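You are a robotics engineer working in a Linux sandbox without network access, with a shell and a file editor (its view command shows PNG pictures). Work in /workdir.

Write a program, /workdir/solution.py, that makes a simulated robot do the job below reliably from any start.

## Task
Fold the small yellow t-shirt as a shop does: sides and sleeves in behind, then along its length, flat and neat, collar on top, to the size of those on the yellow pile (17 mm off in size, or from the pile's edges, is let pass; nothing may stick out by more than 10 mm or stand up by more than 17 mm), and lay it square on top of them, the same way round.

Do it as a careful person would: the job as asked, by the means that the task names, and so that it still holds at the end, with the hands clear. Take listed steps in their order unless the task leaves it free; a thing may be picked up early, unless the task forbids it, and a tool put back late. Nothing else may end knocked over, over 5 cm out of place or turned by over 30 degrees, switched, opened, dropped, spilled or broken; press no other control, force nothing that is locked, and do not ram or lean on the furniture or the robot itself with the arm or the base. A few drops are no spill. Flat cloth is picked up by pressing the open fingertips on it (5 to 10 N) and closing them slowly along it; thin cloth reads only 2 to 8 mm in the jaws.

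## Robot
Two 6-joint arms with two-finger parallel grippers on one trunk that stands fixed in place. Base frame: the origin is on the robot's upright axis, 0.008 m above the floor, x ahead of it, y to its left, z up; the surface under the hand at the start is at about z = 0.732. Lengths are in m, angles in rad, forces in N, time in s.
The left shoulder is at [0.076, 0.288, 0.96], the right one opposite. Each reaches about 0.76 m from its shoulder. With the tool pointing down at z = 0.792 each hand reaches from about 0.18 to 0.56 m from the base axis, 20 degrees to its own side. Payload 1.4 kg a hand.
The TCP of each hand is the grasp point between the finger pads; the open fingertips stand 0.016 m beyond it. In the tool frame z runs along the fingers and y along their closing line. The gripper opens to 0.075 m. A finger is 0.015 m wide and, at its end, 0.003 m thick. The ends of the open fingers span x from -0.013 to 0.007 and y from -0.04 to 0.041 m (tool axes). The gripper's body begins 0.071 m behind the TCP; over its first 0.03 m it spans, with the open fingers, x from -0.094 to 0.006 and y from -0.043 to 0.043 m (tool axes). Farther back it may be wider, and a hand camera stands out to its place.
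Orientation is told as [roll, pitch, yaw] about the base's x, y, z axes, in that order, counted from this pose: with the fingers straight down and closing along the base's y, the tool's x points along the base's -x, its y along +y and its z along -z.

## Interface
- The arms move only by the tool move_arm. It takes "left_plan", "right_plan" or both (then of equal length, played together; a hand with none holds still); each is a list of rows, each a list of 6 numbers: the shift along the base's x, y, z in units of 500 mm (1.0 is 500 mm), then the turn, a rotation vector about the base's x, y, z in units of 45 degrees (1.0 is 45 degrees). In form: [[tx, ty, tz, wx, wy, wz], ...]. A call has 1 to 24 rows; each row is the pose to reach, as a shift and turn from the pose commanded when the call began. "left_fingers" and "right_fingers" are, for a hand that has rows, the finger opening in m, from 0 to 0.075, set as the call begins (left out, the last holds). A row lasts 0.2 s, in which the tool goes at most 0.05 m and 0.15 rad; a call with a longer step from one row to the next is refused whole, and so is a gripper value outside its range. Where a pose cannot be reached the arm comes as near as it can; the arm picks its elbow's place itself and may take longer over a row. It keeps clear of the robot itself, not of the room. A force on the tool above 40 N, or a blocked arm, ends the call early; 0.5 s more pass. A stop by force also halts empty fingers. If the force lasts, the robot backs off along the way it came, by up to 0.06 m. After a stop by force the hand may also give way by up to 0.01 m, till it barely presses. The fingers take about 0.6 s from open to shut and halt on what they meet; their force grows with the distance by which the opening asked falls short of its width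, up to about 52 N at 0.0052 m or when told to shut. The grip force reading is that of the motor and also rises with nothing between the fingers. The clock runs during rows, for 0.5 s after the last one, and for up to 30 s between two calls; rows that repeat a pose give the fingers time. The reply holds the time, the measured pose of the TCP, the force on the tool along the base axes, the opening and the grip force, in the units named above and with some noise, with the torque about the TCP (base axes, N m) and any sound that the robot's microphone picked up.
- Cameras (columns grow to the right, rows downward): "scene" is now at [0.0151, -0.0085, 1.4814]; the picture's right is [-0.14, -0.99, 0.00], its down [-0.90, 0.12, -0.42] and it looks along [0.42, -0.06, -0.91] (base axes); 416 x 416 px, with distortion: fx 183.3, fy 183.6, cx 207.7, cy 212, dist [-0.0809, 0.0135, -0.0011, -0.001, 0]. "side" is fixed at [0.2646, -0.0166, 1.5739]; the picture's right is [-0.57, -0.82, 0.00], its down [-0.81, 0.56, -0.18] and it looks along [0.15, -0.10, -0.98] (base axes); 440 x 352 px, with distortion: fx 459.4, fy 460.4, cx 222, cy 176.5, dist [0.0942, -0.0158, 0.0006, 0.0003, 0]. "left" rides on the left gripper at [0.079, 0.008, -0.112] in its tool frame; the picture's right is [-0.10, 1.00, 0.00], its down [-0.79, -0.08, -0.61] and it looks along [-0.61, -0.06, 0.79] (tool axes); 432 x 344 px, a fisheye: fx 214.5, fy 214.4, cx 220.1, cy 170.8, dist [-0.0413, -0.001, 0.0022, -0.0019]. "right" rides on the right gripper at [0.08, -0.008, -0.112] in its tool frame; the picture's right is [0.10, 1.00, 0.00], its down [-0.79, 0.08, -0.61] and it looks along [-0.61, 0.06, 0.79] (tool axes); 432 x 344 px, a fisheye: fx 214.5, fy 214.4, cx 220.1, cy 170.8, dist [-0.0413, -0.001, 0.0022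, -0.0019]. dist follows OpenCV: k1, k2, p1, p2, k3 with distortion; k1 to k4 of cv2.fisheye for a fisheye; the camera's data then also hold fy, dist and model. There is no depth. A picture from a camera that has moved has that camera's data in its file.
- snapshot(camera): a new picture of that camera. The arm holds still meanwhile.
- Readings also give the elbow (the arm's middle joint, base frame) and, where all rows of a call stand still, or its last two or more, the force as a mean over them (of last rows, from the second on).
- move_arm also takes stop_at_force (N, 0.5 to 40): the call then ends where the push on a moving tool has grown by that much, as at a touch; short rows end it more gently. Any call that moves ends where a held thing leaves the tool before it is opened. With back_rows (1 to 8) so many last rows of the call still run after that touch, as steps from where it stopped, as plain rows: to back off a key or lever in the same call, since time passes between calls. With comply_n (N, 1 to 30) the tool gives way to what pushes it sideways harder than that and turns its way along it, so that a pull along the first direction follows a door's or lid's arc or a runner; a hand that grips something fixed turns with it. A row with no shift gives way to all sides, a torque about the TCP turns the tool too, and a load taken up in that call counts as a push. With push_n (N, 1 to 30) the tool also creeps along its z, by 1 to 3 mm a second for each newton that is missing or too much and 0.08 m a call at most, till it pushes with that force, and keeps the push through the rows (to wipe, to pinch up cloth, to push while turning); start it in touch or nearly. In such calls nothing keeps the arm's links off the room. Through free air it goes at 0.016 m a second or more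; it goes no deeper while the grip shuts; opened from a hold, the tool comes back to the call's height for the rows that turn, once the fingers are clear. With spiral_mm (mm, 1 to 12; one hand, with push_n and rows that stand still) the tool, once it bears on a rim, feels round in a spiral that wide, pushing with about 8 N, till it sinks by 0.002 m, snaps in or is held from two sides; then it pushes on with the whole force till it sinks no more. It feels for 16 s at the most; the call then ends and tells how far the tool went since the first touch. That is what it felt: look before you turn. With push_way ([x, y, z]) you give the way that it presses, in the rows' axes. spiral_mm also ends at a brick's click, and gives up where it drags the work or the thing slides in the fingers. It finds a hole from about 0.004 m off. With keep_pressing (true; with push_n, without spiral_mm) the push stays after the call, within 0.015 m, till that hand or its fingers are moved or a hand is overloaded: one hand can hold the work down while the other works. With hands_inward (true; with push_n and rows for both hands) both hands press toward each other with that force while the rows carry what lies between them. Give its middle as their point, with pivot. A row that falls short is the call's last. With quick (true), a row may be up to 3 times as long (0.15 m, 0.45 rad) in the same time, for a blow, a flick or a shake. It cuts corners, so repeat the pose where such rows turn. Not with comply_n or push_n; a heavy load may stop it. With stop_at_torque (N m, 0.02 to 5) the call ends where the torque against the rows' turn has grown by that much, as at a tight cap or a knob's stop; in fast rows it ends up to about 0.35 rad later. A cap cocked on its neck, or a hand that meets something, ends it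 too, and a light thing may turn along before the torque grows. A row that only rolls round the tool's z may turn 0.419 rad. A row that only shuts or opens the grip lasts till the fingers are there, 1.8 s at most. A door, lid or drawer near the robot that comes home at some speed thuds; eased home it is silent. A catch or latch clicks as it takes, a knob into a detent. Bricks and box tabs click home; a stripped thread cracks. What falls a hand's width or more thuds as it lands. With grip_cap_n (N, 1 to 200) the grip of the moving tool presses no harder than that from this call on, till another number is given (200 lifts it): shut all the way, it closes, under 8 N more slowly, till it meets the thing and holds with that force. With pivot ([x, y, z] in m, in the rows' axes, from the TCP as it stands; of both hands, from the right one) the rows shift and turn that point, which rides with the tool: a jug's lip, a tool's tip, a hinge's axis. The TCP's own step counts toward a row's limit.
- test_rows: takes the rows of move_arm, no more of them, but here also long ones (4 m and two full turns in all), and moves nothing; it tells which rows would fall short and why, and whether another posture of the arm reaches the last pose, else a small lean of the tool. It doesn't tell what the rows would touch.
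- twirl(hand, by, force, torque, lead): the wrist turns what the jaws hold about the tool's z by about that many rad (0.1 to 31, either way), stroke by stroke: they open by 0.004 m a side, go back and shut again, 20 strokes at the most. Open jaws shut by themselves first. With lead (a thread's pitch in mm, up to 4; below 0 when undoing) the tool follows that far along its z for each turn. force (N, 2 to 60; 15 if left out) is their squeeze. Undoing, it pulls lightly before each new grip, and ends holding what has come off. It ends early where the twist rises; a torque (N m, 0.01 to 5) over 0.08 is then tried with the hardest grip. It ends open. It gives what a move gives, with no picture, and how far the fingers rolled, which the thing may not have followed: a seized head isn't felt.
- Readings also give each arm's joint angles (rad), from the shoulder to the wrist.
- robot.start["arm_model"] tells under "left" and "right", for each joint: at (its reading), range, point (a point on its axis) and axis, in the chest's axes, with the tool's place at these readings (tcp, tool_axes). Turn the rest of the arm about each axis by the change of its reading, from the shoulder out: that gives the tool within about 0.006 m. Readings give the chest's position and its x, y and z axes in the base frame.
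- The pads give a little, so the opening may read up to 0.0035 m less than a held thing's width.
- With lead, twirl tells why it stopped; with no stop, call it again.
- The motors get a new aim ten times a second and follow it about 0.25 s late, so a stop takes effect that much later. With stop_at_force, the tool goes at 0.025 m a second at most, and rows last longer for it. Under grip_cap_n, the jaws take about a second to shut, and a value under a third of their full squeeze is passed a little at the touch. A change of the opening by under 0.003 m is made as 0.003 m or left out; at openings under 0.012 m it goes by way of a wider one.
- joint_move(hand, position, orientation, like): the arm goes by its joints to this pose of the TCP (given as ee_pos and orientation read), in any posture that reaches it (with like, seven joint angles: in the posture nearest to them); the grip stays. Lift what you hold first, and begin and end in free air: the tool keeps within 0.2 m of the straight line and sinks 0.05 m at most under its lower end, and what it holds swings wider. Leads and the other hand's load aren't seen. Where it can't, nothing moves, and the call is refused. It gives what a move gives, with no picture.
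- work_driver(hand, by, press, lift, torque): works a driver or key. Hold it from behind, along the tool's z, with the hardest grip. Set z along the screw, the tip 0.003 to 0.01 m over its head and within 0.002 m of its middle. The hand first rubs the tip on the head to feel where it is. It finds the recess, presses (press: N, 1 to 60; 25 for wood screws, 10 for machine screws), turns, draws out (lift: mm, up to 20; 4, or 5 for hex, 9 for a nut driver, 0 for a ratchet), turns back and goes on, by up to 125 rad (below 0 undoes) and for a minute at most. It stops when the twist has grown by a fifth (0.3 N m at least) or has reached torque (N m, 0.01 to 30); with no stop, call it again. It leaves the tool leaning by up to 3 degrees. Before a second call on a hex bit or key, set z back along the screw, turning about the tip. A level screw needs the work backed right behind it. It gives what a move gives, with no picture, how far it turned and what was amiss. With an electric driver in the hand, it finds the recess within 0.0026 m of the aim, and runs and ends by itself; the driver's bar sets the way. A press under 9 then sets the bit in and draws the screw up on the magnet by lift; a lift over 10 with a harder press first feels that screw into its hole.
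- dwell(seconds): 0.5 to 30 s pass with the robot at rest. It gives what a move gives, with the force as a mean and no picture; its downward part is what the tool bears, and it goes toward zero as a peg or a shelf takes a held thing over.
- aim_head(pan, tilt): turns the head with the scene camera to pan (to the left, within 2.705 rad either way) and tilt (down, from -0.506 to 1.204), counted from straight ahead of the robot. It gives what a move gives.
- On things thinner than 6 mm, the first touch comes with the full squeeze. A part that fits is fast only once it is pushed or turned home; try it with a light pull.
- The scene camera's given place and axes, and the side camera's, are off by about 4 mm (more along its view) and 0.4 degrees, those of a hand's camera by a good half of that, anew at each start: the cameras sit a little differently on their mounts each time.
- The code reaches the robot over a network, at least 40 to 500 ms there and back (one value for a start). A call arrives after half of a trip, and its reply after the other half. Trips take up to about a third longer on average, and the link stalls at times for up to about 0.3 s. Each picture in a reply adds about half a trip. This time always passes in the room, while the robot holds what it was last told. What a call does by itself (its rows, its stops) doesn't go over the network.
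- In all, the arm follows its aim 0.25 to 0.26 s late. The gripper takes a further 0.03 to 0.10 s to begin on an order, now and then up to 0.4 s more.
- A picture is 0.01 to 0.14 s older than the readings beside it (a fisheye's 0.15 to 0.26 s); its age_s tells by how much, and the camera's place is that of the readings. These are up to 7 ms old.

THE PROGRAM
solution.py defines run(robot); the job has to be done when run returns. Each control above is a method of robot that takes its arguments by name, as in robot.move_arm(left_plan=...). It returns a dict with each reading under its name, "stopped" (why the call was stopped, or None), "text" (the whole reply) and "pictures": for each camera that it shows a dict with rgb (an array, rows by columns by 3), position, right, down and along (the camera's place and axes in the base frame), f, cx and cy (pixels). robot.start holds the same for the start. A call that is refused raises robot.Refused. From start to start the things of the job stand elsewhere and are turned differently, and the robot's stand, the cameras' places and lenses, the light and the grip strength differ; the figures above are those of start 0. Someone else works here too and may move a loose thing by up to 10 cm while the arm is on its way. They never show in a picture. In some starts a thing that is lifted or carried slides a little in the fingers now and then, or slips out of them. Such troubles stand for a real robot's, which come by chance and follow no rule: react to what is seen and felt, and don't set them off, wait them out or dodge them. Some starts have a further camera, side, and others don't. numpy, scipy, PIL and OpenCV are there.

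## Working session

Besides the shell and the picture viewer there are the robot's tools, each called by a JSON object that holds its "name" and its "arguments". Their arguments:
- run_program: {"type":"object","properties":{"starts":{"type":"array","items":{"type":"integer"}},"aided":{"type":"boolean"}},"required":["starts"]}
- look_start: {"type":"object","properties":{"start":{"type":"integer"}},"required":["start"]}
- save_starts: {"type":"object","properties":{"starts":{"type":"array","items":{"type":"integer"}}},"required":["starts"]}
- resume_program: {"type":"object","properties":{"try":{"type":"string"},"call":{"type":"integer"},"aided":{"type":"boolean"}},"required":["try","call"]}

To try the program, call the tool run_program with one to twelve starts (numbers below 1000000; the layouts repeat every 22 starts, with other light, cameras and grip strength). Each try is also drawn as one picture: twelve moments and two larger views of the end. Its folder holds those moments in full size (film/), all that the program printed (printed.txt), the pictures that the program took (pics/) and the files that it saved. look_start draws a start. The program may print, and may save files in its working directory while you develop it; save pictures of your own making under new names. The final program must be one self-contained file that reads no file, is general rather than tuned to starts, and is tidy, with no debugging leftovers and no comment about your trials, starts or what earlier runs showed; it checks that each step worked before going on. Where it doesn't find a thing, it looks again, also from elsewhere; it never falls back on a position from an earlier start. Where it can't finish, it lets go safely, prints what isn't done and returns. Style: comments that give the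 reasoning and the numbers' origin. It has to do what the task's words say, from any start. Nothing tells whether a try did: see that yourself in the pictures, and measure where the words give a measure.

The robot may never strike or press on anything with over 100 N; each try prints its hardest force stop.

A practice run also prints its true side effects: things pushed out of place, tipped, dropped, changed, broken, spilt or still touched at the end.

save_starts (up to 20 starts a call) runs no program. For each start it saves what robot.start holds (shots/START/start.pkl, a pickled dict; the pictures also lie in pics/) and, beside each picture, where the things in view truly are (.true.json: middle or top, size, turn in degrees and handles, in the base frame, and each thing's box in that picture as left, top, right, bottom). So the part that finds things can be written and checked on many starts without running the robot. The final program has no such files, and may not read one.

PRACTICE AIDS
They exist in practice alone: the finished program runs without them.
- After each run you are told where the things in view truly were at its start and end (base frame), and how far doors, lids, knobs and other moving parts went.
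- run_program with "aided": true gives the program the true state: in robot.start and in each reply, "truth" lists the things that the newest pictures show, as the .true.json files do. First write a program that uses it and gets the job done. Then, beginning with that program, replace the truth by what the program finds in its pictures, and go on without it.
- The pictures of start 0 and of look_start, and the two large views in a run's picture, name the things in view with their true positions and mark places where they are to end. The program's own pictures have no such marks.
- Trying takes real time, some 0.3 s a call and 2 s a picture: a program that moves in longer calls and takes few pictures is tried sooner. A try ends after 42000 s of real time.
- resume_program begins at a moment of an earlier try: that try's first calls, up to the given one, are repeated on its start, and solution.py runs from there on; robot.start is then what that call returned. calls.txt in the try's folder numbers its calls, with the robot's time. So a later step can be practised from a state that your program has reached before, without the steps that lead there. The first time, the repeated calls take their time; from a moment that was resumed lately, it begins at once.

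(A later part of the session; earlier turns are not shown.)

```bash
cd /workdir && sed -n 1,520p solution.py
```

```text
"""Fold the yellow t-shirt as a shop does and lay it square on the yellow pile.

The shirt lies face down with its collar away from the robot. The program
1. calibrates its cameras and arms on the flat shirt, and measures the pile;
2. folds each side in, with its sleeve, by carrying that cuff across the back;
3. lays the shoulders back onto the hem with both hands, which brings the front and the collar up;
4. turns the folded shirt (the "packet") the pile's way round and draws it up onto the pile;
5. measures the result from above.
Each step is checked in a picture or by the jaws' opening, and is repeated if it failed.
Lengths are in metres and angles in radians.
"""
import cv2
import numpy as np
from scipy.ndimage import map_coordinates
from scipy.optimize import minimize
from scipy.spatial.transform import Rotation


class Trouble(Exception):
    """A step failed in a way that the program cannot put right."""


# ---------------------------------------------------------------------------
# Geometry and the arms' kinematics
# ---------------------------------------------------------------------------

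HANDS = ("left", "right")
SIDE = {"left": 1.0, "right": -1.0}
OTHER = {"left": "right", "right": "left"}
UP = np.array([0.0, 0.0, 1.0])
DOWN = np.diag([-1.0, 1.0, -1.0])       # the tool's axes at orientation [0, 0, 0]
TIP = np.array([0.001, 0.0, 0.016])     # between the fingers' pointed ends, in tool axes

# Lengths and ranges are those of arm_model, written for the six moving joints:
# swing, shoulder, elbow, wrist pitch, wrist yaw, roll.
UPPER_ARM, FOREARM, WRIST = 0.264, np.array([0.245, 0.0, 0.06]), 0.074
HAND = np.array([0.1663, 0.0, -0.044])
FLANGE = np.array([[0.0, 0.0, 1.0], [0.0, 1.0, 0.0], [-1.0, 0.0, 0.0]])
JOINT_LOW = np.array([-2.5, -1.536, 0.035, -1.536, -1.536, -2.059])
JOINT_HIGH = np.array([2.5, 2.059, 3.054, 1.536, 1.536, 2.059])


def rot_x(a):
    c, s = np.cos(a), np.sin(a)
    return np.array([[1, 0, 0], [0, c, -s], [0, s, c]])


def rot_y(a):
    c, s = np.cos(a), np.sin(a)
    return np.array([[c, 0, s], [0, 1, 0], [-s, 0, c]])


def rot_z(a):
    c, s = np.cos(a), np.sin(a)
    return np.array([[c, -s, 0], [s, c, 0], [0, 0, 1]])


def rot(vector):
    return cv2.Rodrigues(np.asarray(vector, float))[0]


def rot_vector(matrix):
    return Rotation.from_matrix(matrix).as_rotvec()


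def unit(v):
    return v / np.linalg.norm(v, axis=-1, keepdims=True).clip(1e-12)


def wrap(angle):
    return (angle + np.pi) % (2 * np.pi) - np.pi


def box_distance(points, half):
    """Distance from a box of these half sizes round the origin; below 0 inside it."""
    beyond = abs(points) - half
    return np.linalg.norm(beyond.clip(0), axis=-1) + beyond.max(-1).clip(max=0)


def best_fit(misfit, x, outlier=np.inf, rounds=5):
    """Gauss-Newton least squares in which misfits beyond outlier count for little."""
    x = np.array(x, float)
    for _ in range(rounds):
        r = misfit(x)
        slope = np.stack([(misfit(x + step) - r) / 1e-6 for step in 1e-6 * np.eye(len(x))], 1)
        weight = 1 / np.sqrt(1 + (r / outlier) ** 2)
        x = x - np.linalg.lstsq(slope * weight[:, None], r * weight, rcond=1e-6)[0]
    return x, misfit(x)


def shoulder(hand):
    return np.array([0.06, 0.3 * SIDE[hand], 0.96])


def bearing(hand, point):
    x, y, _ = point - shoulder(hand)
    return np.arctan2(y, x)


def distance(hand, point):
    return np.linalg.norm((point - shoulder(hand))[:2])


def by_nearness(point):
    return HANDS if point[1] > 0 else HANDS[::-1]


def forward(hand, q):
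    """The arm's joints (shoulder, elbow, wrist pitch, wrist centre), TCP and tool axes."""
    swing = rot_z(q[0])
    upper = swing @ rot_y(q[1])
    fore = upper @ rot_y(q[2] - np.pi / 2)
    wrist = fore @ rot_y(q[3])
    flange = wrist @ rot_z(q[4]) @ rot_x(q[5])
    joints = shoulder(hand) + np.cumsum(
        [0.02 * swing[:, 0], UPPER_ARM * upper[:, 2], fore @ FOREARM, WRIST * wrist[:, 0]], axis=0)
    return joints, joints[3] + flange @ HAND, flange @ FLANGE


def inverse(hand, tcp, axes):
    """Joint angles for a TCP pose, and the margins (rad) to the arm's limits; below 0: out of reach."""
    flange = axes @ FLANGE.T
    centre = tcp - flange @ HAND - shoulder(hand)
    swing = np.arctan2(centre[1], centre[0])
    m = rot_z(-swing) @ flange
    pitch = np.arctan2(-m[2, 0], m[0, 0])
    out = np.hypot(centre[0], centre[1]) - 0.02 - WRIST * np.cos(pitch)
    up = centre[2] + WRIST * np.sin(pitch)
    fore, span = np.hypot(FOREARM[0], FOREARM[2]), np.hypot(out, up)
    bend = np.arccos(np.clip((span**2 - UPPER_ARM**2 - fore**2) / (2 * UPPER_ARM * fore), -1, 1))
    lift = np.arctan2(out, up) - np.arctan2(fore * np.sin(bend), UPPER_ARM + fore * np.cos(bend))
    elbow = bend + np.arctan2(FOREARM[2], FOREARM[0])
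    q = np.array([swing, lift, elbow, pitch - lift - elbow + np.pi / 2,
                  np.arcsin(np.clip(m[1, 0], -1, 1)), np.arctan2(-m[1, 2], m[1, 1])])
    # A centimetre short of the stretched arm counts like 0.1 rad short of a stop.
    return q, np.concatenate([q - JOINT_LOW, JOINT_HIGH - q, [10 * (UPPER_ARM + fore - span)]])


class Frame:
    """A thing's place on the table: u runs toward its collar, v to the left of that, w up."""

    def __init__(self, x, y, z, yaw):
        self.origin, self.yaw, self.axes = np.array([x, y, z], float), yaw, rot_z(yaw)

    def at(self, u, v, w=0.0):
        return self.origin + np.stack(np.broadcast_arrays(u, v, w), -1) @ self.axes.T

    def local(self, points):
        return (points - self.origin) @ self.axes

    def moved(self, u, v, turn=0.0, w=0.0):
        return Frame(*self.at(u, v, w), self.yaw + turn)


# ---------------------------------------------------------------------------
# Pictures
# ---------------------------------------------------------------------------

# The flat shirt's pattern (u from the hem, v from the middle; measured in a picture
# from above): hem corner, armpit, the cuff's two ends, shoulder seam, collar.
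HALF_PATTERN = [(-0.002, 0.167), (0.259, 0.168), (0.247, 0.204), (0.338, 0.262), (0.352, 0.246),
                (0.393, 0.176), (0.406, 0.149), (0.437, 0.071), (0.451, 0.054), (0.438, 0.031)]
NECK = 0.4345           # u of the neck opening's middle
CLOTH_EDGE = 0.003      # height of the flat shirt's visible edge over the table
# The same for a shirt of the pile, from its middle: fold, side, shoulder, collar.
HALF_FOLDED = [(-0.108, 0.056), (-0.1, 0.083), (-0.061, 0.089), (0.082, 0.0905), (0.09, 0.085),
               (0.096, 0.064), (0.11, 0.049), (0.1, 0.029)]
PILE_EDGE = -0.008      # its rounded sides are widest this far under its top


def mirrored(half, neck):
    return np.array(half + [(neck, 0.0)] + [(u, -v) for u, v in half[::-1]])


PATTERN, FOLDED = mirrored(HALF_PATTERN, NECK), mirrored(HALF_FOLDED, 0.098)
STRIP = mirrored([(0.0, 0.09), (0.43, 0.09)] + HALF_PATTERN[-3:], NECK)     # with both sides folded in


def outline_points(polygon, step=0.008):
    """Points along a clockwise polygon, and its outward normals there."""
    points, normals = [], []
    for a, b in zip(polygon, np.roll(polygon, -1, 0)):
        count = max(1, int(np.linalg.norm(b - a) / step))
        along = unit(b - a)
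        points += [a + (b - a) * (k + 0.5) / count for k in range(count)]
        normals += [(-along[1], along[0])] * count
    return np.array(points), np.array(normals)


class View:
    """A picture, its camera's pose (columns of axes: right, down, along) and its colour classes."""

    def __init__(self, picture):
        self.lens = picture
        self.rgb = np.asarray(picture["rgb"], np.float32)
        self.told = (np.array(picture["position"], float),
                     np.array([picture[k] for k in ("right", "down", "along")], float).T)
        self.pose = self.told
        # Logarithms make the measures blind to brightness; the offset calms dark, grainy pixels.
        red, green, blue = np.moveaxis(np.log(cv2.GaussianBlur(self.rgb, (0, 0), 0.6) + 12), -1, 0)
        self.warmth = red - blue                # cloth and wood; not the grey robot or room
        tint = 2 * green - red - blue           # cloth about 0.63, wood about 0.15
        # The black arms can take on a warm cast, but have under half the table's brightness.
        self.warmth[red < np.median(red[self.warmth > 0.35]) - 0.5] = 0.0
        warm = tint[self.warmth > 0.35]
        cloth, wood = warm[warm > 0.4], warm[warm <= 0.4]
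        level = (np.median(cloth) + np.median(wood)) / 2 if min(len(cloth), len(wood)) > 300 else 0.4
        self.yellow = tint - level              # above 0 on yellow cloth

    def project(self, points, pose=None):
        """Pixel (column, row) of each point; far outside the picture where the lens can't see it."""
        position, axes = pose or self.pose
        x, y, z = np.moveaxis((points - position) @ axes, -1, 0)
        k = self.lens["dist"]
        radius = np.hypot(x, y).clip(1e-9)
        angle = np.arctan2(radius, z)
        if self.lens["model"] == "fisheye":
            t = angle**2
            scale = angle * (1 + t * (k[0] + t * (k[1] + t * (k[2] + t * k[3])))) / radius
            col, row, seen = x * scale, y * scale, angle < 1.35
        else:
            a, b = x / z.clip(0.02), y / z.clip(0.02)
            t = a * a + b * b
            scale = 1 + t * (k[0] + t * (k[1] + t * k[4]))
            col = a * scale + 2 * k[2] * a * b + k[3] * (t + 2 * a * a)
            row = b * scale + k[2] * (t + 2 * b * b) + 2 * k[3] * a * b
            seen = angle < 1.08
        pixels = np.stack([self.lens["f"] * col + self.lens["cx"], self.lens["fy"] * row + self.lens["cy"]], -1)
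        return np.where(seen[..., None], pixels, -1e3)

    @staticmethod
    def sample(image, pixels, outside=np.nan):
        return map_coordinates(image, [pixels[..., 1], pixels[..., 0]], order=1, cval=outside)

    def classes(self, points):
        """+1 where a point shows yellow cloth, -1 where it shows the table, 0 where it is hidden."""
        pixels = self.project(points)
        yellow, warm = self.sample(self.yellow, pixels, -1.0), self.sample(self.warmth, pixels, 0.0)
        return np.where(yellow > 0, 1.0, np.where(warm > 0.35, -1.0, 0.0))

    def edges(self, points, normals, reach):
        """Look across a predicted outline, reach pixels each way, for where cloth gives way to table.

        Returns the points that have such an edge, the edge's pixels and its normals in the picture.
        """
        pixels = self.project(points)
        along = self.project(points + 0.001 * np.cross(UP, normals)) - pixels
        across = unit(along[:, ::-1] * [-1, 1])
        across *= np.sign(np.sum((self.project(points + 0.001 * normals) - pixels) * across, 1))[:, None]
        steps = np.arange(-reach, reach + 0.1, 0.5)
        line = self.sample(self.yellow, pixels[:, None] + steps[:, None] * across[:, None])
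        cost = np.where((line[:, :-1] > 0) & (line[:, 1:] <= 0), abs(steps[:-1]), np.inf)
        found = pixels + (steps[cost.argmin(1)] + 0.25)[:, None] * across
        good = np.isfinite(cost.min(1)) & (self.sample(self.warmth, found + 3 * across, 0.0) > 0.35)
        good &= (self.sample(self.yellow, found + 3 * across) < 0) & (self.sample(self.yellow, found - 3 * across) > 0)
        points, found, across = points[good], found[good], across[good]
        # Blur mixes colours linearly, so the share of cloth colour summed across the edge
        # places it to a fraction of a pixel however sharp the camera is.
        steps = np.linspace(-2.5, 2.5, 11)
        line = self.sample(self.rgb @ np.float32([-1, 2, -1]), found[:, None] + steps[:, None] * across[:, None], 0.0)
        share = ((line - line[:, -1:]) / (line[:, :1] - line[:, -1:]).clip(1.0)).clip(-0.2, 1.2)
        return points, found + (0.5 * share.sum(1) - 2.75)[:, None] * across, across

    def trace(self, frame, a, b, height, reach=0.035):
        """The cloth's edge (u, v) within reach of the line from a to b, with the table to that line's left."""
        share = np.linspace(0, 1, 2 + int(np.linalg.norm(np.subtract(b, a)) / 0.005))[:, None]
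        points = frame.at(*(a + share * np.subtract(b, a)).T, height)
        normal = unit(np.cross(UP, points[-1] - points[0]))
        pixels = np.median(np.linalg.norm(self.project(points + reach * normal) - self.project(points), axis=1))
        points, found, across = self.edges(points, np.tile(normal, (len(points), 1)), np.clip(round(pixels), 3, 60))
        for _ in range(2):
            pixels = self.project(points)
            per_metre = np.sum((self.project(points + 0.001 * normal) - pixels) * across, 1) / 0.001
            points = points + (np.sum((found - pixels) * across, 1) / per_metre)[:, None] * normal
        return frame.local(points)[:, :2]


def on_table(frame, polygon, height):
    """A polygon's outline points and normals, laid out in a frame."""
    points, normals = outline_points(polygon)
    return frame.at(*points.T, height), frame.at(*normals.T) - frame.origin


def fit_outline(view, polygon, frame, height, reaches=(8, 4, 3), height_known=True):
    """Shift and turn a frame until the polygon lies on the cloth's edges. Also the share that does."""
    total = len(outline_points(polygon)[0])
    for reach in reaches:
        points, found, across = view.edges(*on_table(frame, polygon, height), reach)
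        if len(points) < 0.2 * total:
            return frame, 0.0
        local = frame.local(points)

        def misfit(x):
            return np.sum((view.project(frame.moved(*x).at(*local.T)) - found) * across, 1)

        x, rest = best_fit(misfit, np.zeros(3 if height_known else 4), outlier=reach / 4)
        frame = frame.moved(*x)
    return frame, np.sum(abs(rest) < reach / 3) / total


def search(view, polygon, guess, height, span=0.15, turn=0.6, cell=0.006):
    """Try a polygon at every place within span of a guess, and every turn within turn; returns the best frame."""
    middle = np.array([(polygon[:, 0].min() + polygon[:, 0].max()) / 2, 0.0])
    half = 5 + int(np.linalg.norm(polygon - middle, axis=1).max() / cell)
    grid = cell * np.arange(-half - int(span / cell), half + int(span / cell) + 1)
    around = Frame(*guess.at(*middle), 0.0)
    seen = view.classes(around.at(grid[:, None], grid, height)).astype(np.float32)
    best = (-np.inf,)
    for yaw in guess.yaw + 0.06 * np.arange(-int(turn / 0.06), int(turn / 0.06) + 1):
        corners = (polygon - middle) @ rot_z(yaw)[:2, :2].T / cell + half
        inside = cv2.fillPoly(np.zeros((2 * half + 1,) * 2, np.float32), [np.int32(corners[:, ::-1].round())], 1.0)
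        # Cloth inside the polygon and table in a rim round it both count for it.
        score = cv2.matchTemplate(seen, 2 * inside - cv2.dilate(inside, np.ones((9, 9))), cv2.TM_CCORR)
        i, j = np.unravel_index(score.argmax(), score.shape)
        best = max(best, (score[i, j], grid[i + half], grid[j + half], wrap(yaw)))
    return around.moved(*best[1:]).moved(-middle[0], 0.0)


def fit_line(along, across):
    """Slope and offset of a straight edge, little swayed by a bulge or a rounded corner."""
    return best_fit(lambda x: np.polyval(x, along) - across, [0.0, np.median(across)], outlier=0.003)[0]


class Piece:
    """The shirt with its sides folded in, as traced in one picture.

    frame lies on its middle line. sides (by hand), near and far hold the (u, v) of its edges in that frame.
    """

    def __init__(self, view, frame, near, far, height):
        for _ in range(2):
            ends = [(near + 0.015, 0.09), (far - 0.035, 0.09)]
            self.sides = {"left": view.trace(frame, *ends, height),
                          "right": view.trace(frame, *np.multiply(ends, [1, -1])[::-1], height)}
            if min(map(len, self.sides.values())) < 8:
                raise Trouble("the shirt's folded sides can't be made out")
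            left, right = (fit_line(*self.sides[hand].T) for hand in HANDS)
            slope, offset = (left + right) / 2
            self.frame, frame = frame, frame.moved(0.0, offset, np.arctan(slope))
        self.view, self.widths = view, np.polyval(left - right, [ends[0][0], ends[1][0]])
        self.near = view.trace(self.frame, (near, -0.07), (near, 0.07), height)
        self.far = view.trace(self.frame, (far - 0.012, 0.08), (far - 0.012, -0.08), height)


def disturbed(before, after, table):
    """Whether cloth has come or gone between two pictures, over more than a blurred edge's width."""
    grid = Frame(0, 0, table, 0).at(np.arange(0.15, 0.85, 0.003)[:, None], np.arange(-0.8, 0.6, 0.003), 0.01)
    same = before.classes(grid) * after.classes(grid)
    changed = np.uint8(same < 0) & cv2.erode(np.uint8(same != 0), np.ones((9, 9)))    # not at an arm's outline
    return cv2.morphologyEx(changed, cv2.MORPH_OPEN, np.ones((4, 4))).sum() > 120


# ---------------------------------------------------------------------------
# Calibration
# ---------------------------------------------------------------------------

class Calibration:
    """Turns readings into true poses.

    The hands lie up to 2 cm and 6 degrees from where they are read, too much for pinching an edge.
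    The flat shirt is a target of known shape that all cameras see, so one fit over a dozen pictures
    ties the head camera, both arms and the table together.
    """

    # Expected size of each error (m, rad). The camera mounts' are from the robot's description.
    HEAD_SPREAD = [0.004, 0.004, 0.006] + [0.007] * 3
    ARM_SPREAD = ([0.0025] * 3 + [0.005] * 3                    # the hand camera's mount
                  + [0.02, 0.005, 0.005, 0.01, 0.02]            # the arm's mount: shift and tilt
                  + [0.01, 0.03, 0.02, 0.07, 0.04, 0.05]        # the joints' zeros
                  + [0.02])                                     # the wrist's sag under the hand

    def __init__(self):
        self.table = 0.738      # "about 0.732", give or take a centimetre: only a first guess
        self.errors = {"scene": np.zeros(6), "left": np.zeros(18), "right": np.zeros(18)}
        self.fingertips = []

    def true_pose(self, hand, tcp, axes, errors=None):
        """Where the TCP and tool axes are when they read so."""
        e = self.errors[hand] if errors is None else errors
        q = inverse(hand, tcp, axes)[0]
        _, model_tcp, model_axes = forward(hand, q)
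        sag = e[17] * np.sin(q[4]) * np.cos(q[1] + q[2] + q[3])
        _, true_tcp, true_axes = forward(hand, q + e[11:17] + [0, 0, 0, 0, sag, 0])
        tilt = rot([e[9], e[10], 0.0])
        true_tcp = shoulder(hand) + e[6:9] + tilt @ (true_tcp - shoulder(hand))
        return tcp + true_tcp - model_tcp, tilt @ true_axes @ model_axes.T @ axes

    def command(self, hand, tip, axes):
        """The TCP pose to command so that the fingertips truly come to this pose."""
        goal = tip - axes @ TIP
        tcp, ask = goal, axes
        for _ in range(3):
            true_tcp, true_axes = self.true_pose(hand, tcp, ask)
            tcp, ask = tcp + goal - true_tcp, ask @ true_axes.T @ axes
        return tcp, rot(rot_vector(ask))

    def camera_pose(self, camera, view, reading, errors=None):
        e = self.errors[camera] if errors is None else errors
        position, axes = view.told
        if camera in HANDS:
            true_tcp, true_axes = self.true_pose(camera, *reading, e)
            turn = true_axes @ reading[1].T
            position, axes = true_tcp + turn @ (position - reading[0]), turn @ axes
        return position + axes @ e[:3], axes @ rot(e[3:6])

    def note_fingertips(self, hand, view, reading):
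        """Find the open fingers' dark ends in their camera's picture: they tell how it sits on the hand."""
        # The points of the two ends that stand highest in the picture, in tool axes.
        ends = reading[0] + np.array([[0.008, -0.0385, 0.0127], [0.008, 0.0385, 0.0127]]) @ reading[1].T
        found = []
        for col, row in view.project(ends, view.told).astype(int) - 16:
            patch = cv2.resize(view.rgb[row:row + 33, col:col + 33, 0], None, fx=4, fy=4, interpolation=cv2.INTER_CUBIC)
            dark = patch < (np.median(patch) + np.percentile(patch, 3)) / 2
            _, labels, stats, _ = cv2.connectedComponentsWithStats(np.uint8(dark))
            rows, cols = np.nonzero(labels == 1 + stats[1:, cv2.CC_STAT_AREA].argmax())
            if rows.min() == 0 or dark.mean() > 0.35:       # something else that is dark lies behind it
                return
            found.append([col + cols[rows < rows.min() + 6].mean() / 4 - 0.375, row + rows.min() / 4 - 0.5])
        self.fingertips.append((hand, view, ends, np.array(found)))

    @staticmethod
    def match(view, shirt):
        """Move one camera freely until the pattern lies on the shirt; returns the edges found, or None."""
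        points, normals = on_table(shirt, PATTERN, CLOTH_EDGE)
        position, axes = view.pose
        rim = np.stack([points - 0.012 * normals, points + 0.012 * normals])
        best = (-np.inf,)
        for a in np.arange(-0.2, 0.21, 0.025):
            for b in np.arange(-0.2, 0.21, 0.025):
                view.pose = position, axes @ rot([a, b, 0.0])
                inner, outer = view.classes(rim)
                best = max(best, (inner.sum() - outer.sum() - 50 * np.hypot(a, b), a, b))

        def pose(x):
            return position + x[:3], axes @ rot(x[3:])

        x = np.array([0, 0, 0, best[1], best[2], 0.0])
        for reach in (16, 12, 8, 5, 3):
            view.pose = pose(x)
            seen, found, across = view.edges(points, normals, reach)
            if len(seen) < 50:
                return None

            def misfit(x):
                return np.append(np.sum((view.project(seen, pose(x)) - found) * across, 1), x[:3] / 0.02)

            x, rest = best_fit(misfit, x, outlier=reach / 4)
        close = abs(rest[:-3]) < 1.5
        return (shirt.local(seen[close]), found[close], across[close]) if close.mean() > 0.75 else None

    def solve(self, shots, shirt):
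        """Fit all errors and the shirt's place to shots of (camera, view, reading, edges)."""
        parts = {"scene": slice(4, 10), "left": slice(10, 28), "right": slice(28, 46)}
        spread = np.array(self.HEAD_SPREAD + 2 * self.ARM_SPREAD)

        def misfit(x):
            frame, rows = Frame(*x[:4]), []
            for camera, view, reading, (local, found, across) in shots:
                pose = self.camera_pose(camera, view, reading, x[parts[camera]])
                # The head is stiff; a hand's pictures also carry the play in its joints.
                weight = 2.0 if camera == "scene" else 0.4
                rows.append(weight * np.sum((view.project(frame.at(*local.T), pose) - found) * across, 1))
            for hand, view, ends, found in self.fingertips:
                e, (position, axes) = x[parts[hand]], view.told
                rows.append((view.project(ends, (position + axes @ e[:3], axes @ rot(e[3:6]))) - found).ravel())
            return np.concatenate(rows + [x[4:] / spread])

        start = np.concatenate([shirt.origin, [shirt.yaw]] + [self.errors[c] for c in parts])
        x, rest = best_fit(misfit, start, rounds=3)
        self.errors = {camera: x[part] for camera, part in parts.items()}
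        self.table = x[2]
        return Frame(*x[:4]), np.sqrt(np.mean(rest**2))


# ---------------------------------------------------------------------------
# Moving the arms
# ---------------------------------------------------------------------------

OPEN = 0.075
# Swung out to the sides, the arms hide neither the shirt nor the pile from the head.
PARK = {"left": np.array([1.15, 0.15, 1.65, 1.3, 0.0, 0.0]), "right": np.array([-1.45, 0.15, 1.65, 1.3, 0.0, 0.0])}
# The robot refuses poses that bring a hand near the beam that carries its arms. Fitted to test_rows'
# answers, to 5 mm: the beam's middle and half sizes, and the hand as balls (tool x, y, z, radius)
# for the camera, the motor, the two finger roots and the two fingertips.
BEAM_MIDDLE, BEAM_HALF = np.array([0.0, 0.0, 0.824]), np.array([0.147, 0.424, 0.033])
HAND_BALLS = np.array([[0.085, 0.0, -0.12, 0.03], [-0.08, 0.0, -0.072, 0.06],
                       [-0.005, 0.028, -0.061, 0.033], [-0.005, -0.028, -0.061, 0.033],
                       [-0.004, 0.016, -0.006, 0.031], [-0.004, -0.016, -0.006, 0.031]])


def aim(yaw, pitch=0.0, lean=0.0):
    """Tool axes with the camera behind and the jaws closing across the heading yaw.

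    pitch swings the fingers from straight down toward that heading, lean toward its left.
    """
    return rot_z(yaw) @ rot_x(lean) @ rot_y(-pitch) @ DOWN


class Rig:
    """The robot, moved by true fingertip poses (position, tool axes)."""

    def __init__(self, robot):
        self.robot, self.reply, self.cal = robot, robot.start, Calibration()
        self.asked, self.pile, self.facing = {}, None, None
        self.resync()

    def reading(self, hand):
        turn = Rotation.from_euler("xyz", self.reply[hand + "_orientation"]).as_matrix()
        return np.array(self.reply[hand + "_ee_pos"], float), turn @ DOWN

    def gap(self, hand):
        return self.reply[hand + "_finger_gap"]

    def resync(self, hands=HANDS):
        """Rows count from the commanded pose, which stops and pushing change; at rest in free air it is the reading."""
        self.asked.update({hand: self.reading(hand) for hand in hands})

    def tip(self, hand):
        tcp, axes = self.cal.true_pose(hand, *self.reading(hand))
        return tcp + axes @ TIP, axes
```

```bash
cd /workdir && sed -n 520,1020p solution.py
```

```text
        return tcp + axes @ TIP, axes

    def look(self, camera="scene"):
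        view = View(self.robot.snapshot(camera=camera)["pictures"][camera])
        view.pose = self.cal.camera_pose(camera, view, self.reading(camera) if camera in HANDS else None)
        return view

    def face(self, point):
        """Turn the head to a point; the head is 0.74 m above the table."""
        self.facing, tilt = point, np.arctan2(0.74, np.hypot(point[0], point[1]))
        self.reply = self.robot.aim_head(pan=float(np.arctan2(point[1], point[0])), tilt=float(min(tilt, 1.2)))

    def rows(self, hand, poses):
        (tcp, axes), turn, rows = self.asked[hand], np.zeros(3), []
        for p, a in poses:
            # Past half a turn, the rotation vector has to go on growing instead of jumping to the short way round.
            short = rot_vector(a @ axes.T)
            turn = min((short, short - 2 * np.pi * unit(short)), key=lambda v: np.linalg.norm(v - turn))
            rows.append(np.append((p - tcp) / 0.5, turn / (np.pi / 4)).tolist())
        return rows

    def rehearse(self, path):
        """Have the robot check a list of {hand: pose}; it also knows about its trunk and the other arm."""
        call = {}
        for hand in path[0]:
            poses = [self.cal.command(hand, *path[k][hand]) for k in np.linspace(0, len(path) - 1, 18).astype(int)]
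            way = np.linspace(inverse(hand, *self.asked[hand])[0], inverse(hand, *poses[0])[0], 8)[1:-1]
            call[hand + "_plan"] = self.rows(hand, [forward(hand, q)[1:] for q in way] + poses)
        answer = self.robot.test_rows(**call)["text"]
        if "short by" in answer:
            raise Trouble(answer)

    def play(self, paths, fingers=None, **options):
        """Run lists of commanded TCP poses, 24 rows to a call. Returns why it stopped, or None."""
        count = max(map(len, paths.values()))
        for first in range(0, count, 24):
            call = dict(options)
            for hand, path in paths.items():
                call[hand + "_plan"] = self.rows(hand, (path + path[-1:] * (count - len(path)))[first:first + 24])
                if fingers is not None and first == 0:
                    call[hand + "_fingers"] = float(fingers)
            self.reply = self.robot.move_arm(**call)
            self.asked.update({hand: path[:first + 24][-1] for hand, path in paths.items()})
            # A row that falls short also ends the call, but is told under a name of its own.
            short = [f"{key}: {value}" for key, value in self.reply.items()
                     if key != "text" and isinstance(value, str) and "short by" in value]
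            if self.reply["stopped"] or short:
                self.resync(paths)
                return self.reply["stopped"] or short[0]
        return None

    def follow(self, path, step=0.02, spin=0.14, fingers=None, rest=0, **options):
        """Lead the fingertips through a list of {hand: pose}, at most step metres and spin radians to a row."""
        corners = {hand: [self.asked[hand]] + [self.cal.command(hand, *poses[hand]) for poses in path]
                   for hand in path[0]}
        rows = {hand: [] for hand in corners}
        for k in range(len(path)):
            legs = {hand: (c[k + 1][0] - c[k][0], rot_vector(c[k + 1][1] @ c[k][1].T)) for hand, c in corners.items()}
            count = 1 + int(max(max(np.linalg.norm(shift) / step, np.linalg.norm(turn) / spin)
                                for shift, turn in legs.values()))
            for hand, (shift, turn) in legs.items():
                tcp, axes = corners[hand][k]
                rows[hand] += [(tcp + s * shift, rot(s * turn) @ axes) for s in np.arange(1, count + 1) / count]
        return self.play({hand: r + r[-1:] * rest for hand, r in rows.items()}, fingers, **options)

    def go(self, goals, **options):
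        return self.follow([goals], **options)

    def stay(self, hands, rows=1, fingers=None, **options):
        return self.play({hand: [self.asked[hand]] * rows for hand in hands}, fingers, **options)

    def progress(self, path):
        """The index of the {hand: pose} that the hands are nearest to."""
        def miss(hand, tip, axes):
            return np.linalg.norm(tip - self.tip(hand)[0]) + 0.1 * np.linalg.norm(axes - self.tip(hand)[1])

        return int(np.argmin([sum(miss(hand, *pose) for hand, pose in poses.items()) for poses in path]))

    def room(self, hand, tip, axes, clear=0.015):
        """How far a pose is from the joints' limits, the beam, the table and the pile; all above 0 if it will do."""
        tcp, asked = self.cal.command(hand, tip, axes)
        beam = box_distance(tcp + HAND_BALLS[:, :3] @ asked.T - BEAM_MIDDLE, BEAM_HALF) - HAND_BALLS[:, 3]
        # Of the hand's bulk only the camera comes low.
        camera = tip + axes @ (HAND_BALLS[0, :3] - TIP)
        low = camera[2] - self.cal.table
        if self.pile:
            low = min(low, box_distance(self.pile.local(camera) + 0.05 * UP, [0.12, 0.1, 0.05]))
        return np.concatenate([inverse(hand, tcp, asked)[1] - 0.1, 10 * (beam - 0.005),
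                               [10 * (low - HAND_BALLS[0, 3] - clear)]])

    def ease(self, hand, tip, angles, give, clear=0.015):
        """The pose nearest to aim(*angles) that the arm can take; each angle may be off by its give."""
        def axes(x):
            return aim(*(angles + x * give))

        def room(x):
            return self.room(hand, tip, axes(x), clear)

        x = np.zeros(3)
        if room(x).min() < 0 and distance(hand, tip) < 0.78:
            x = minimize(lambda x: x @ x, x, method="SLSQP", bounds=[(-1, 1)] * 3,
                         constraints={"type": "ineq", "fun": room}, options={"maxiter": 25}).x
        if room(x).min() < -0.005:
            raise Trouble(f"the {hand} hand can't reach {tip.round(2)}")
        return tip, axes(x)

    def swing(self, goals, fingers=None):
        """Go through free air to these joint angles, evenly in all joints, so that no limit is met on the way."""
        starts = {hand: inverse(hand, *self.asked[hand])[0] for hand in goals}
        for count in range(1, 80):
            paths = {hand: [forward(hand, q)[1:] for q in np.linspace(starts[hand], goal, count + 1)]
                     for hand, goal in goals.items()}
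            if all(np.linalg.norm(b[0] - a[0]) < 0.045 and np.linalg.norm(rot_vector(b[1] @ a[1].T)) < 0.14
                   for path in paths.values() for a, b in zip(path, path[1:])):
                break
        stopped = self.play({hand: path[1:] + path[-1:] for hand, path in paths.items()}, fingers)
        if stopped:
            raise Trouble("an arm was stopped on its way: " + stopped)

    def travel(self, goals, fingers=None):
        self.swing({hand: inverse(hand, *self.cal.command(hand, *pose))[0] for hand, pose in goals.items()}, fingers)

    def park(self, hands=HANDS):
        away = [hand for hand in hands if np.linalg.norm(self.asked[hand][0] - forward(hand, PARK[hand])[1]) > 0.02]
        if away:
            self.swing({hand: PARK[hand] for hand in away})


# ---------------------------------------------------------------------------
# Finding the shirt and the pile
# ---------------------------------------------------------------------------

# Where the head looks for things, in this order: ahead, then to both sides.
GLANCES = [(0.45, 0.0), (0.4, -0.3), (0.4, 0.3), (0.2, -0.5), (0.2, 0.5)]
# Swing from the shirt's bearing, reach, height, pitch, lean and roll: spread over the poses of the work.
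CALIBRATION_POSES = [(0.2, 0.40, 0.20, 0.15, 0.0, 0.0), (0.4, 0.52, 0.11, 0.45, 0.1, 0.6),
                     (0.3, 0.33, 0.11, 0.1, -0.3, 1.1), (0.0, 0.42, 0.10, 0.1, 0.2, 0.2),
                     (0.0, 0.58, 0.12, 0.55, 0.1, -0.4), (-0.45, 0.47, 0.11, 0.1, 0.1, -1.1),
                     (-0.3, 0.30, 0.11, 0.45, 0.2, -1.0), (0.1, 0.26, 0.15, 0.4, -0.1, 0.0)]
# How far a hand's yaw, pitch and lean may be off where the arm can't take the pose asked.
FREE = np.array([0.5, 0.8, 1.3])        # in the air
LOOSE = np.array([0.6, 0.6, 0.5])       # with cloth in the jaws
LEVEL = np.array([0.4, 0.6, 0.01])      # at a pinch, where both fingertips must touch
EXACT = np.array([0.02, 0.75, 0.02])    # sliding cloth, which turns with the hand
STEADY = np.array([0.15, 0.06, 0.08])   # aiming the hand's camera


def first_plan(planner, options):
    """The plan for the first option that the arms can carry out."""
    trouble = Trouble("there is no room to work in")
    for option in options:
        try:
            return planner(option)
        except Trouble as why:
            trouble = why
    raise trouble


def find_flat_shirt(rig):
    for glance in GLANCES:
        rig.face(glance)
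        view = rig.look()
        guess = search(view, PATTERN, Frame(0.2, 0.0, rig.cal.table, 0.0), CLOTH_EDGE, 0.7, np.pi, 0.008)
        shirt, share = fit_outline(view, PATTERN, guess, CLOTH_EDGE)
        if share > 0.5:
            return shirt, view
    raise Trouble("no flat yellow shirt was found")


def calibrate(rig):
    """Find the flat shirt and use it to calibrate the cameras and arms. Returns its frame."""
    def shoot(camera):
        view = rig.look(camera)
        reading = rig.reading(camera) if camera in HANDS else None
        edges = cal.match(view, shirt)
        if edges is not None:
            shots.append((camera, view, reading, edges))
            if reading:
                cal.note_fingertips(camera, view, reading)
        return view

    for _ in range(3):
        cal = rig.cal = Calibration()
        shirt = find_flat_shirt(rig)[0]
        middle, shots = shirt.at(0.23, 0.0), []
        for aside in (-0.45, 0.25, -0.1):
            rig.face(middle + [0.0, aside, 0.0])
            before = shoot("scene")
        for hand in HANDS:
            side = SIDE[hand]
            for k, (swing, reach, height, pitch, lean, roll) in enumerate(CALIBRATION_POSES):
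                arm = Frame(*shoulder(hand)[:2], cal.table, bearing(hand, middle) + side * swing)
                axes = aim(arm.yaw, pitch, side * lean) @ rot_z(side * roll)
                # A pose too close to the beam is taken farther out, or not at all.
                tips = [tip for tip in arm.at(reach + np.array([0.0, 0.04, 0.08]), 0.0, height)
                        if rig.room(hand, tip, axes).min() > -0.05]
                if tips:
                    rig.travel({hand: (tips[0], axes)})
                    shoot(hand)
                if k == 0:      # the first pose is high; the low ones need the arm's worst error known
                    shirt = cal.solve(shots, shirt)[0]
            rig.park([hand])
        shirt, misfit = cal.solve(shots, shirt)
        cameras, before.pose = [shot[0] for shot in shots], cal.camera_pose("scene", before, None)
        if misfit < 1.0 and min(map(cameras.count, HANDS)) >= 4 and not disturbed(before, rig.look(), cal.table):
            return shirt
    raise Trouble("the cameras and arms could not be calibrated")


def look_from_above(rig, thing):
    """A hand camera's picture from straight over a folded shirt, which shows its outline and not its sides."""
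    def plan(option):
        back, hand, heading = option
        # So placed, the camera has the shirt's width just between the fingers and the picture's rim.
        # That stays so if, for want of reach, the hand is swung back about the shirt's near end.
        end = Frame(*thing.origin, wrap(2 * thing.yaw) / 2).moved(-0.115, 0.0)
        tip = end.at(*rot_y(-back) @ [0.155, 0.02 * heading, 0.215])
        return {hand: rig.ease(hand, tip, (end.yaw + heading * np.pi / 2, -0.03, -(0.4 + back) * heading), STEADY)}

    goal = first_plan(plan, [(back, hand, heading * SIDE[hand]) for back in np.arange(0.0, 0.9, 0.15)
                             for hand in by_nearness(thing.origin) for heading in (1, -1)])
    rig.travel(goal, fingers=OPEN)
    view = rig.look(*goal)
    view.warmth[:] = 1.0        # nothing hides the cloth from here: all that isn't yellow lies beyond its edge
    rig.park()
    return view


def fit_pile(view, guess):
    """The top shirt's frame and the share of its outline seen. Its size in the picture tells its height."""
    places = [search(view, FOLDED, guess.moved(0, 0, k * np.pi / 2), PILE_EDGE, 0.12, 0.8, 0.004) for k in range(4)]
    fits = [fit_outline(view, FOLDED, place, PILE_EDGE, (16, 8, 4), height_known=False) for place in places]
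    return max(fits, key=lambda fit: fit[1])


def find_pile(rig):
    """Find the pile with the head, near where it was if that is known, and measure it from above."""
    facing, tries = rig.facing, [(rig.pile.origin, 0.12)] if rig.pile else []
    for spot, span in tries + [(glance, 0.4) for glance in GLANCES[1:]]:
        rig.face(spot)
        # From the head the pile's top and sides are one patch, which is centred at about half its height.
        guess = search(rig.look(), FOLDED, Frame(*spot[:2], rig.cal.table, 0.0), 0.02, span, np.pi / 2, 0.008)
        guess = guess.moved(0, 0, w=0.04)
        try:
            pile, share = fit_pile(look_from_above(rig, guess), guess)
        except Trouble:
            continue
        if share > 0.78 and 0.015 < pile.origin[2] - rig.cal.table < 0.1:
            rig.pile = pile
            rig.face(facing)
            return
    raise Trouble("the yellow pile was not found")


def look_for(rig, spot, locate):
    """locate(view, span) on a picture from the head; failing that, with the head turned and over a wider span."""
    def attempt(aside):
        if aside is not None:
            rig.face(spot + [0.0, aside, 0.0])
        view = rig.look()
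        # Between the pile's rim and its print, no table should show.
        if np.mean(view.classes(rig.pile.at(*outline_points(0.8 * FOLDED)[0].T, PILE_EDGE)) < 0) > 0.2:
            print("The pile has been moved; looking for it again.")
            find_pile(rig)
            view = rig.look()
        return locate(view, 0.15 if aside is None else 0.22)

    return first_plan(attempt, (None, 0.0, 0.25, -0.25))


# ---------------------------------------------------------------------------
# Handling cloth
# ---------------------------------------------------------------------------

TRIES = 6
PRESS = {"push_n": 5, "push_way": [0, 0, -1]}       # with the joints' friction that makes 7 to 10 N
SHOVE = {"push_n": 4, "push_way": [0, 0, -1]}
SWIFT = {"step": 0.14, "spin": 0.42, "quick": True}     # one row for each pose of a path
# Under friction the soft joints trail their command, and two slanted hands slip toward each other, by this much.
SHOVE_LAG, SHOVE_SPREAD = 0.008, 0.009
# From a shoulder: how far the arm is still bent enough to press, how far it carries cloth, and how far out
# the middle of a folded shirt may lie if the fingers press on its near side.
PRESS_REACH, CARRY_REACH, SLIDE_REACH = 0.63, 0.675, 0.72


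def holding(rig, hands, least=0.0008):
    """Two layers of this cloth read 1.5 mm in the jaws, empty jaws 0."""
    return all(rig.gap(hand) > least for hand in hands)


def rise(rig, goals):
    """Lift the hands after a press. That has lowered their command, to about 8 mm under what they bore on."""
    def note_height(under):
        for hand in goals:
            tcp, axes = rig.asked[hand]
            rig.asked[hand] = np.append(tcp[:2], rig.reading(hand)[0][2] - under), axes

    note_height(0.008)
    rig.go(goals, step=0.015)
    note_height(0.0)


def approach(rig, view, over, opening):
    """Bring the hands over the cloth; False if things no longer lie as in the picture that was planned on."""
    rig.travel(over, fingers=opening)
    if disturbed(view, rig.look(), rig.cal.table):
        print("Something has been moved; looking again.")
        rig.park()
        return False
    return True


def pinch(rig, view, over, down, lifted, opening, least=0.0013):
    """Press the open fingertips on the cloth, close them and lift it a little.

    Returns the heights at which the hands bore on it; None, with the arms parked, if they got no hold.
    """
    if not approach(rig, view, over, opening):
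        return None
    rig.go(down)
    rig.stay(down, 5, **PRESS)
    rig.stay(down, 3, fingers=0.0, **PRESS)
    heights = np.array([rig.tip(hand)[0][2] - rig.cal.table for hand in down])
    if holding(rig, down, least):
        rise(rig, lifted)
        if holding(rig, down, least):
            return heights
    print("A pinch missed; looking again.")
    rig.stay(down, fingers=opening)
    rise(rig, over)
    rig.park()
    return None


def carry(rig, path, **options):
    """Follow a path with cloth in the jaws; False if it was stopped or the cloth has slipped out."""
    stopped = rig.follow(path, **options)
    if stopped or not holding(rig, path[0]):
        print("Carrying the cloth failed:", stopped or "the jaws are empty")
        return False
    return True


def release(rig, poses, way, opening=0.022):
    """Pinched cloth stands up as a pleat, so the fingers open only a little and wipe it flat, out over its edge.

    poses(way, up) gives the hands' poses so far along that wipe and so far above it.
    """
    path = first_plan(lambda way: [poses(way, 0.0), poses(way, 0.03)], np.linspace(way, 0.0, 4))
    rig.stay(path[0], fingers=opening)
    rig.follow(path, step=0.012)


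def raised(rig, hands):
    """The hands' poses 7 cm straight above where they are."""
    goals = {}
    for hand in hands:
        tip, axes = rig.tip(hand)
        yaw, lean, dip = Rotation.from_matrix(axes @ DOWN).as_euler("ZXY")
        goals[hand] = rig.ease(hand, tip + 0.07 * UP, (yaw, -dip, lean), FREE)
    return goals


def let_go(rig, hands):
    """Open the jaws where they are, which is never more than a hand's width up, and park the arms."""
    rig.stay(hands, 2, fingers=0.04)
    rig.go(raised(rig, hands))
    rig.park()


def pile_distance(rig, frame, outline):
    return box_distance(rig.pile.local(frame.at(*outline_points(outline, 0.02)[0].T))[:, :2], [0.105, 0.09]).min()


def overhang_gauge(view, table):
    """A function that tells how far points lie beyond what this picture shows of the table and the cloth on it."""
    grid = Frame(0, -1.0, table, 0).at(0.005 * np.arange(220)[:, None], 0.005 * np.arange(360))
    seen = view.classes(grid)
    cloth = cv2.morphologyEx(np.uint8(seen == 1), cv2.MORPH_CLOSE, np.ones((15, 15)))      # with its print
    unknown = np.uint8(seen == 0) & (1 - cv2.dilate(cloth, np.ones((5, 5))))
    beyond = 0.005 * cv2.distanceTransform(unknown, cv2.DIST_L2, 3)
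    return lambda points: View.sample(beyond, points[:, 1::-1] / 0.005 + [200, 0], 1.0).max()


def plan_shove(rig, start, goal, spots):
    """Steps (frame, poses) that slide cloth to a goal under fingertips at spots {hand: (u, v, heading, pitch)}."""
    def poses(frame, height, give, spread=0.0):
        return {hand: rig.ease(hand, frame.at(u, v + SIDE[hand] * spread * pitch, height),
                               (frame.yaw + heading, pitch, 0.0), give)
                for hand, (u, v, heading, pitch) in spots.items()}

    shift, turn = (goal.origin - start.origin) * [1, 1, 0], goal.yaw - start.yaw
    shift, count = shift + SHOVE_LAG * unit(shift), 6 + int(abs(turn) / 0.12)
    frames = [Frame(*(start.origin + s * shift), start.yaw + s * turn) for s in np.linspace(0, 1, count)]
    # The last step is tried first, since it is the likeliest to be out of reach.
    steps = [(frame, poses(frame, 0.015, EXACT, SHOVE_SPREAD * (frame is not frames[0]))) for frame in frames[::-1]]
    steps = [(start, poses(start, 0.08, LOOSE))] + steps[::-1]
    rig.rehearse([step[1] for step in steps])
    return steps


def shove(rig, view, steps):
    """Cloth grips the fingertips and itself better than the table, so under a light press it slides as one piece.

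    Returns the frame that the hands have got it to.
    """
    frames, (over, down, *path) = zip(*steps)
    if not approach(rig, view, over, OPEN):
        return frames[0]
    stopped = rig.go(down) or rig.stay(down, 7, **SHOVE) or rig.follow(path, step=0.015, rest=1, **SHOVE)
    if stopped:
        print("Sliding the shirt ended early:", stopped)
    reached = rig.progress([over, down] + path)
    rise(rig, raised(rig, down))
    rig.park()
    return frames[reached]


def bring_within_reach(rig, view, shirt, outline, reach, overhang):
    """Slide the shirt with both hands, no farther than needed, to where reach(frame) raises no Trouble.

    Returns its new frame, or None if the shirt can stay. overhang is how far it may leave the bare table.
    """
    def plan(place):
        if pile_distance(rig, place, outline) < 0.02:
            raise Trouble("the pile is in the way")
        for u, v in ((0.0, 0.0), (0.015, 0.01), (0.015, -0.01)):        # a shove may fall short by so much
            reach(place.moved(u, v))
        ways = [unit(shirt.local(place.at(0.22, 0.0))[:2] - [0.22, 0.0]), (-1.0, 0.0)]
        return first_plan(lambda spots: plan_shove(rig, shirt, place, spots),
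                          [stance(middle, *way) for way in ways for middle in (0.22, 0.19, 0.25, 0.16)])

    def stance(middle, du, dv):
        # Cloth wrinkles where it is pushed or left to trail far, so the hands stand abreast, ahead of its middle.
        # They lean in from the sides, so that they fit next to each other. No fingertip may be beyond the hem:
        # on the bare table it would jam.
        return {hand: (max(0.075, middle + 0.06 * du + 0.11 * side * dv),
                       outline[0, 1] * (0.3 * dv + 0.7 * side * abs(du)), -side * np.pi / 2, 0.65)
                for hand, side in SIDE.items()}

    def cost(place):
        points = place.at(*rim.T)
        return np.linalg.norm(points - shirt.at(*rim.T), axis=1).max() + 3 * max(0.0, beyond(points) - overhang)

    try:
        reach(shirt)
        return None
    except Trouble:
        rim, beyond = outline_points(outline, 0.03)[0], overhang_gauge(view, rig.cal.table)
    places = [shirt.moved(u, v, turn) for u in np.arange(-0.24, 0.11, 0.01) for v in np.arange(-0.24, 0.25, 0.02)
              for turn in (0.0, -shirt.yaw / 2, -shirt.yaw)]
    steps = first_plan(plan, sorted(places, key=cost))
    return shove(rig, view, steps)


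# ---------------------------------------------------------------------------
# Folding the sides in
# ---------------------------------------------------------------------------

# side is +1 for the left of the shirt's frame and -1 for its right. Places (u, v) are written for the left.
SLEEVE_SLANT = 0.55                 # how far the pattern's sleeve points from straight out toward the hem
CUFF = np.array([0.311, 0.245])     # held at this point of the cuff, shoulder and side are drawn equally taut
CUFF_OPENING = 0.04
CUFF_END_HEADING = -0.5             # turned so, the cuff lies down without a twist
# The cuff goes to its mirror image across CREASE. The fold's roll and the pinch use up cloth, so the folded
# edge ends about 6 mm inside that line, at half the pile's width.
CREASE = 0.0955
# Below the sleeves the edge is to lie a little farther in, so that the upper half will hide it.
LOWER_EDGE = 0.084
SIDE_TOLERANCE = 0.014  # so much too far out on both sides, the width is still let pass
TURNED_OVER = 0.127     # where the cloth ends inside this, a dropped sleeve has turned over onto the back
LEFT_PART = PATTERN[:13]                                # from the left hem corner up to and round the collar
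HALF_OPEN = np.vstack([LEFT_PART, STRIP[-2:]])          # with only the right side folded in


def sleeve_end(view, shirt, side):
    """How far out from the shirt's middle the cloth reaches, on the line that the cuff is carried along."""
    vs = np.arange(0.07, CUFF[1] - 0.012, 0.002)
    # Within three pixels of the cuff, the fitted pattern tells its place better than this one line does.
    return np.append(vs[view.classes(shirt.at(CUFF[0], side * vs, CLOTH_EDGE)) < 0], CUFF[1])[0]


def side_excess(view, shirt, side):
    """How much too far out a side's edge lies, at the hem and at the chest; nothing while it is hidden."""
    edge = view.trace(shirt, *[(0.02, side * 0.1), (0.25, side * 0.1)][::side], 0.005, 0.08)
    return side * np.polyval(fit_line(*edge.T), [0.02, 0.25]) - LOWER_EDGE if len(edge) >= 15 else np.zeros(2)


def sleeve_pose(rig, hand, shirt, side, place, height, share, give):
    """The pose that holds the cuff at a place, when this share of its way is done."""
    heading = shirt.yaw + side * (SLEEVE_SLANT + (CUFF_END_HEADING - SLEEVE_SLANT) * share)
    # The hand slants forward for reach; over the cloth its camera has to stay higher than over the table.
    return {hand: rig.ease(hand, shirt.at(place[0], side * place[1], height),
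                           (heading, 0.45 + 0.1 * share, side * 0.15 * share), give, 0.015 + 0.022 * share)}


def sleeve_hand(rig, shirt, side):
    """The hand that reaches both the cuff and the place where it is to lie."""
    def check(hand):
        if (distance(hand, shirt.at(0.32, side * 0.23)) > PRESS_REACH
                or distance(hand, shirt.at(0.34, -side * 0.035)) > CARRY_REACH):
```

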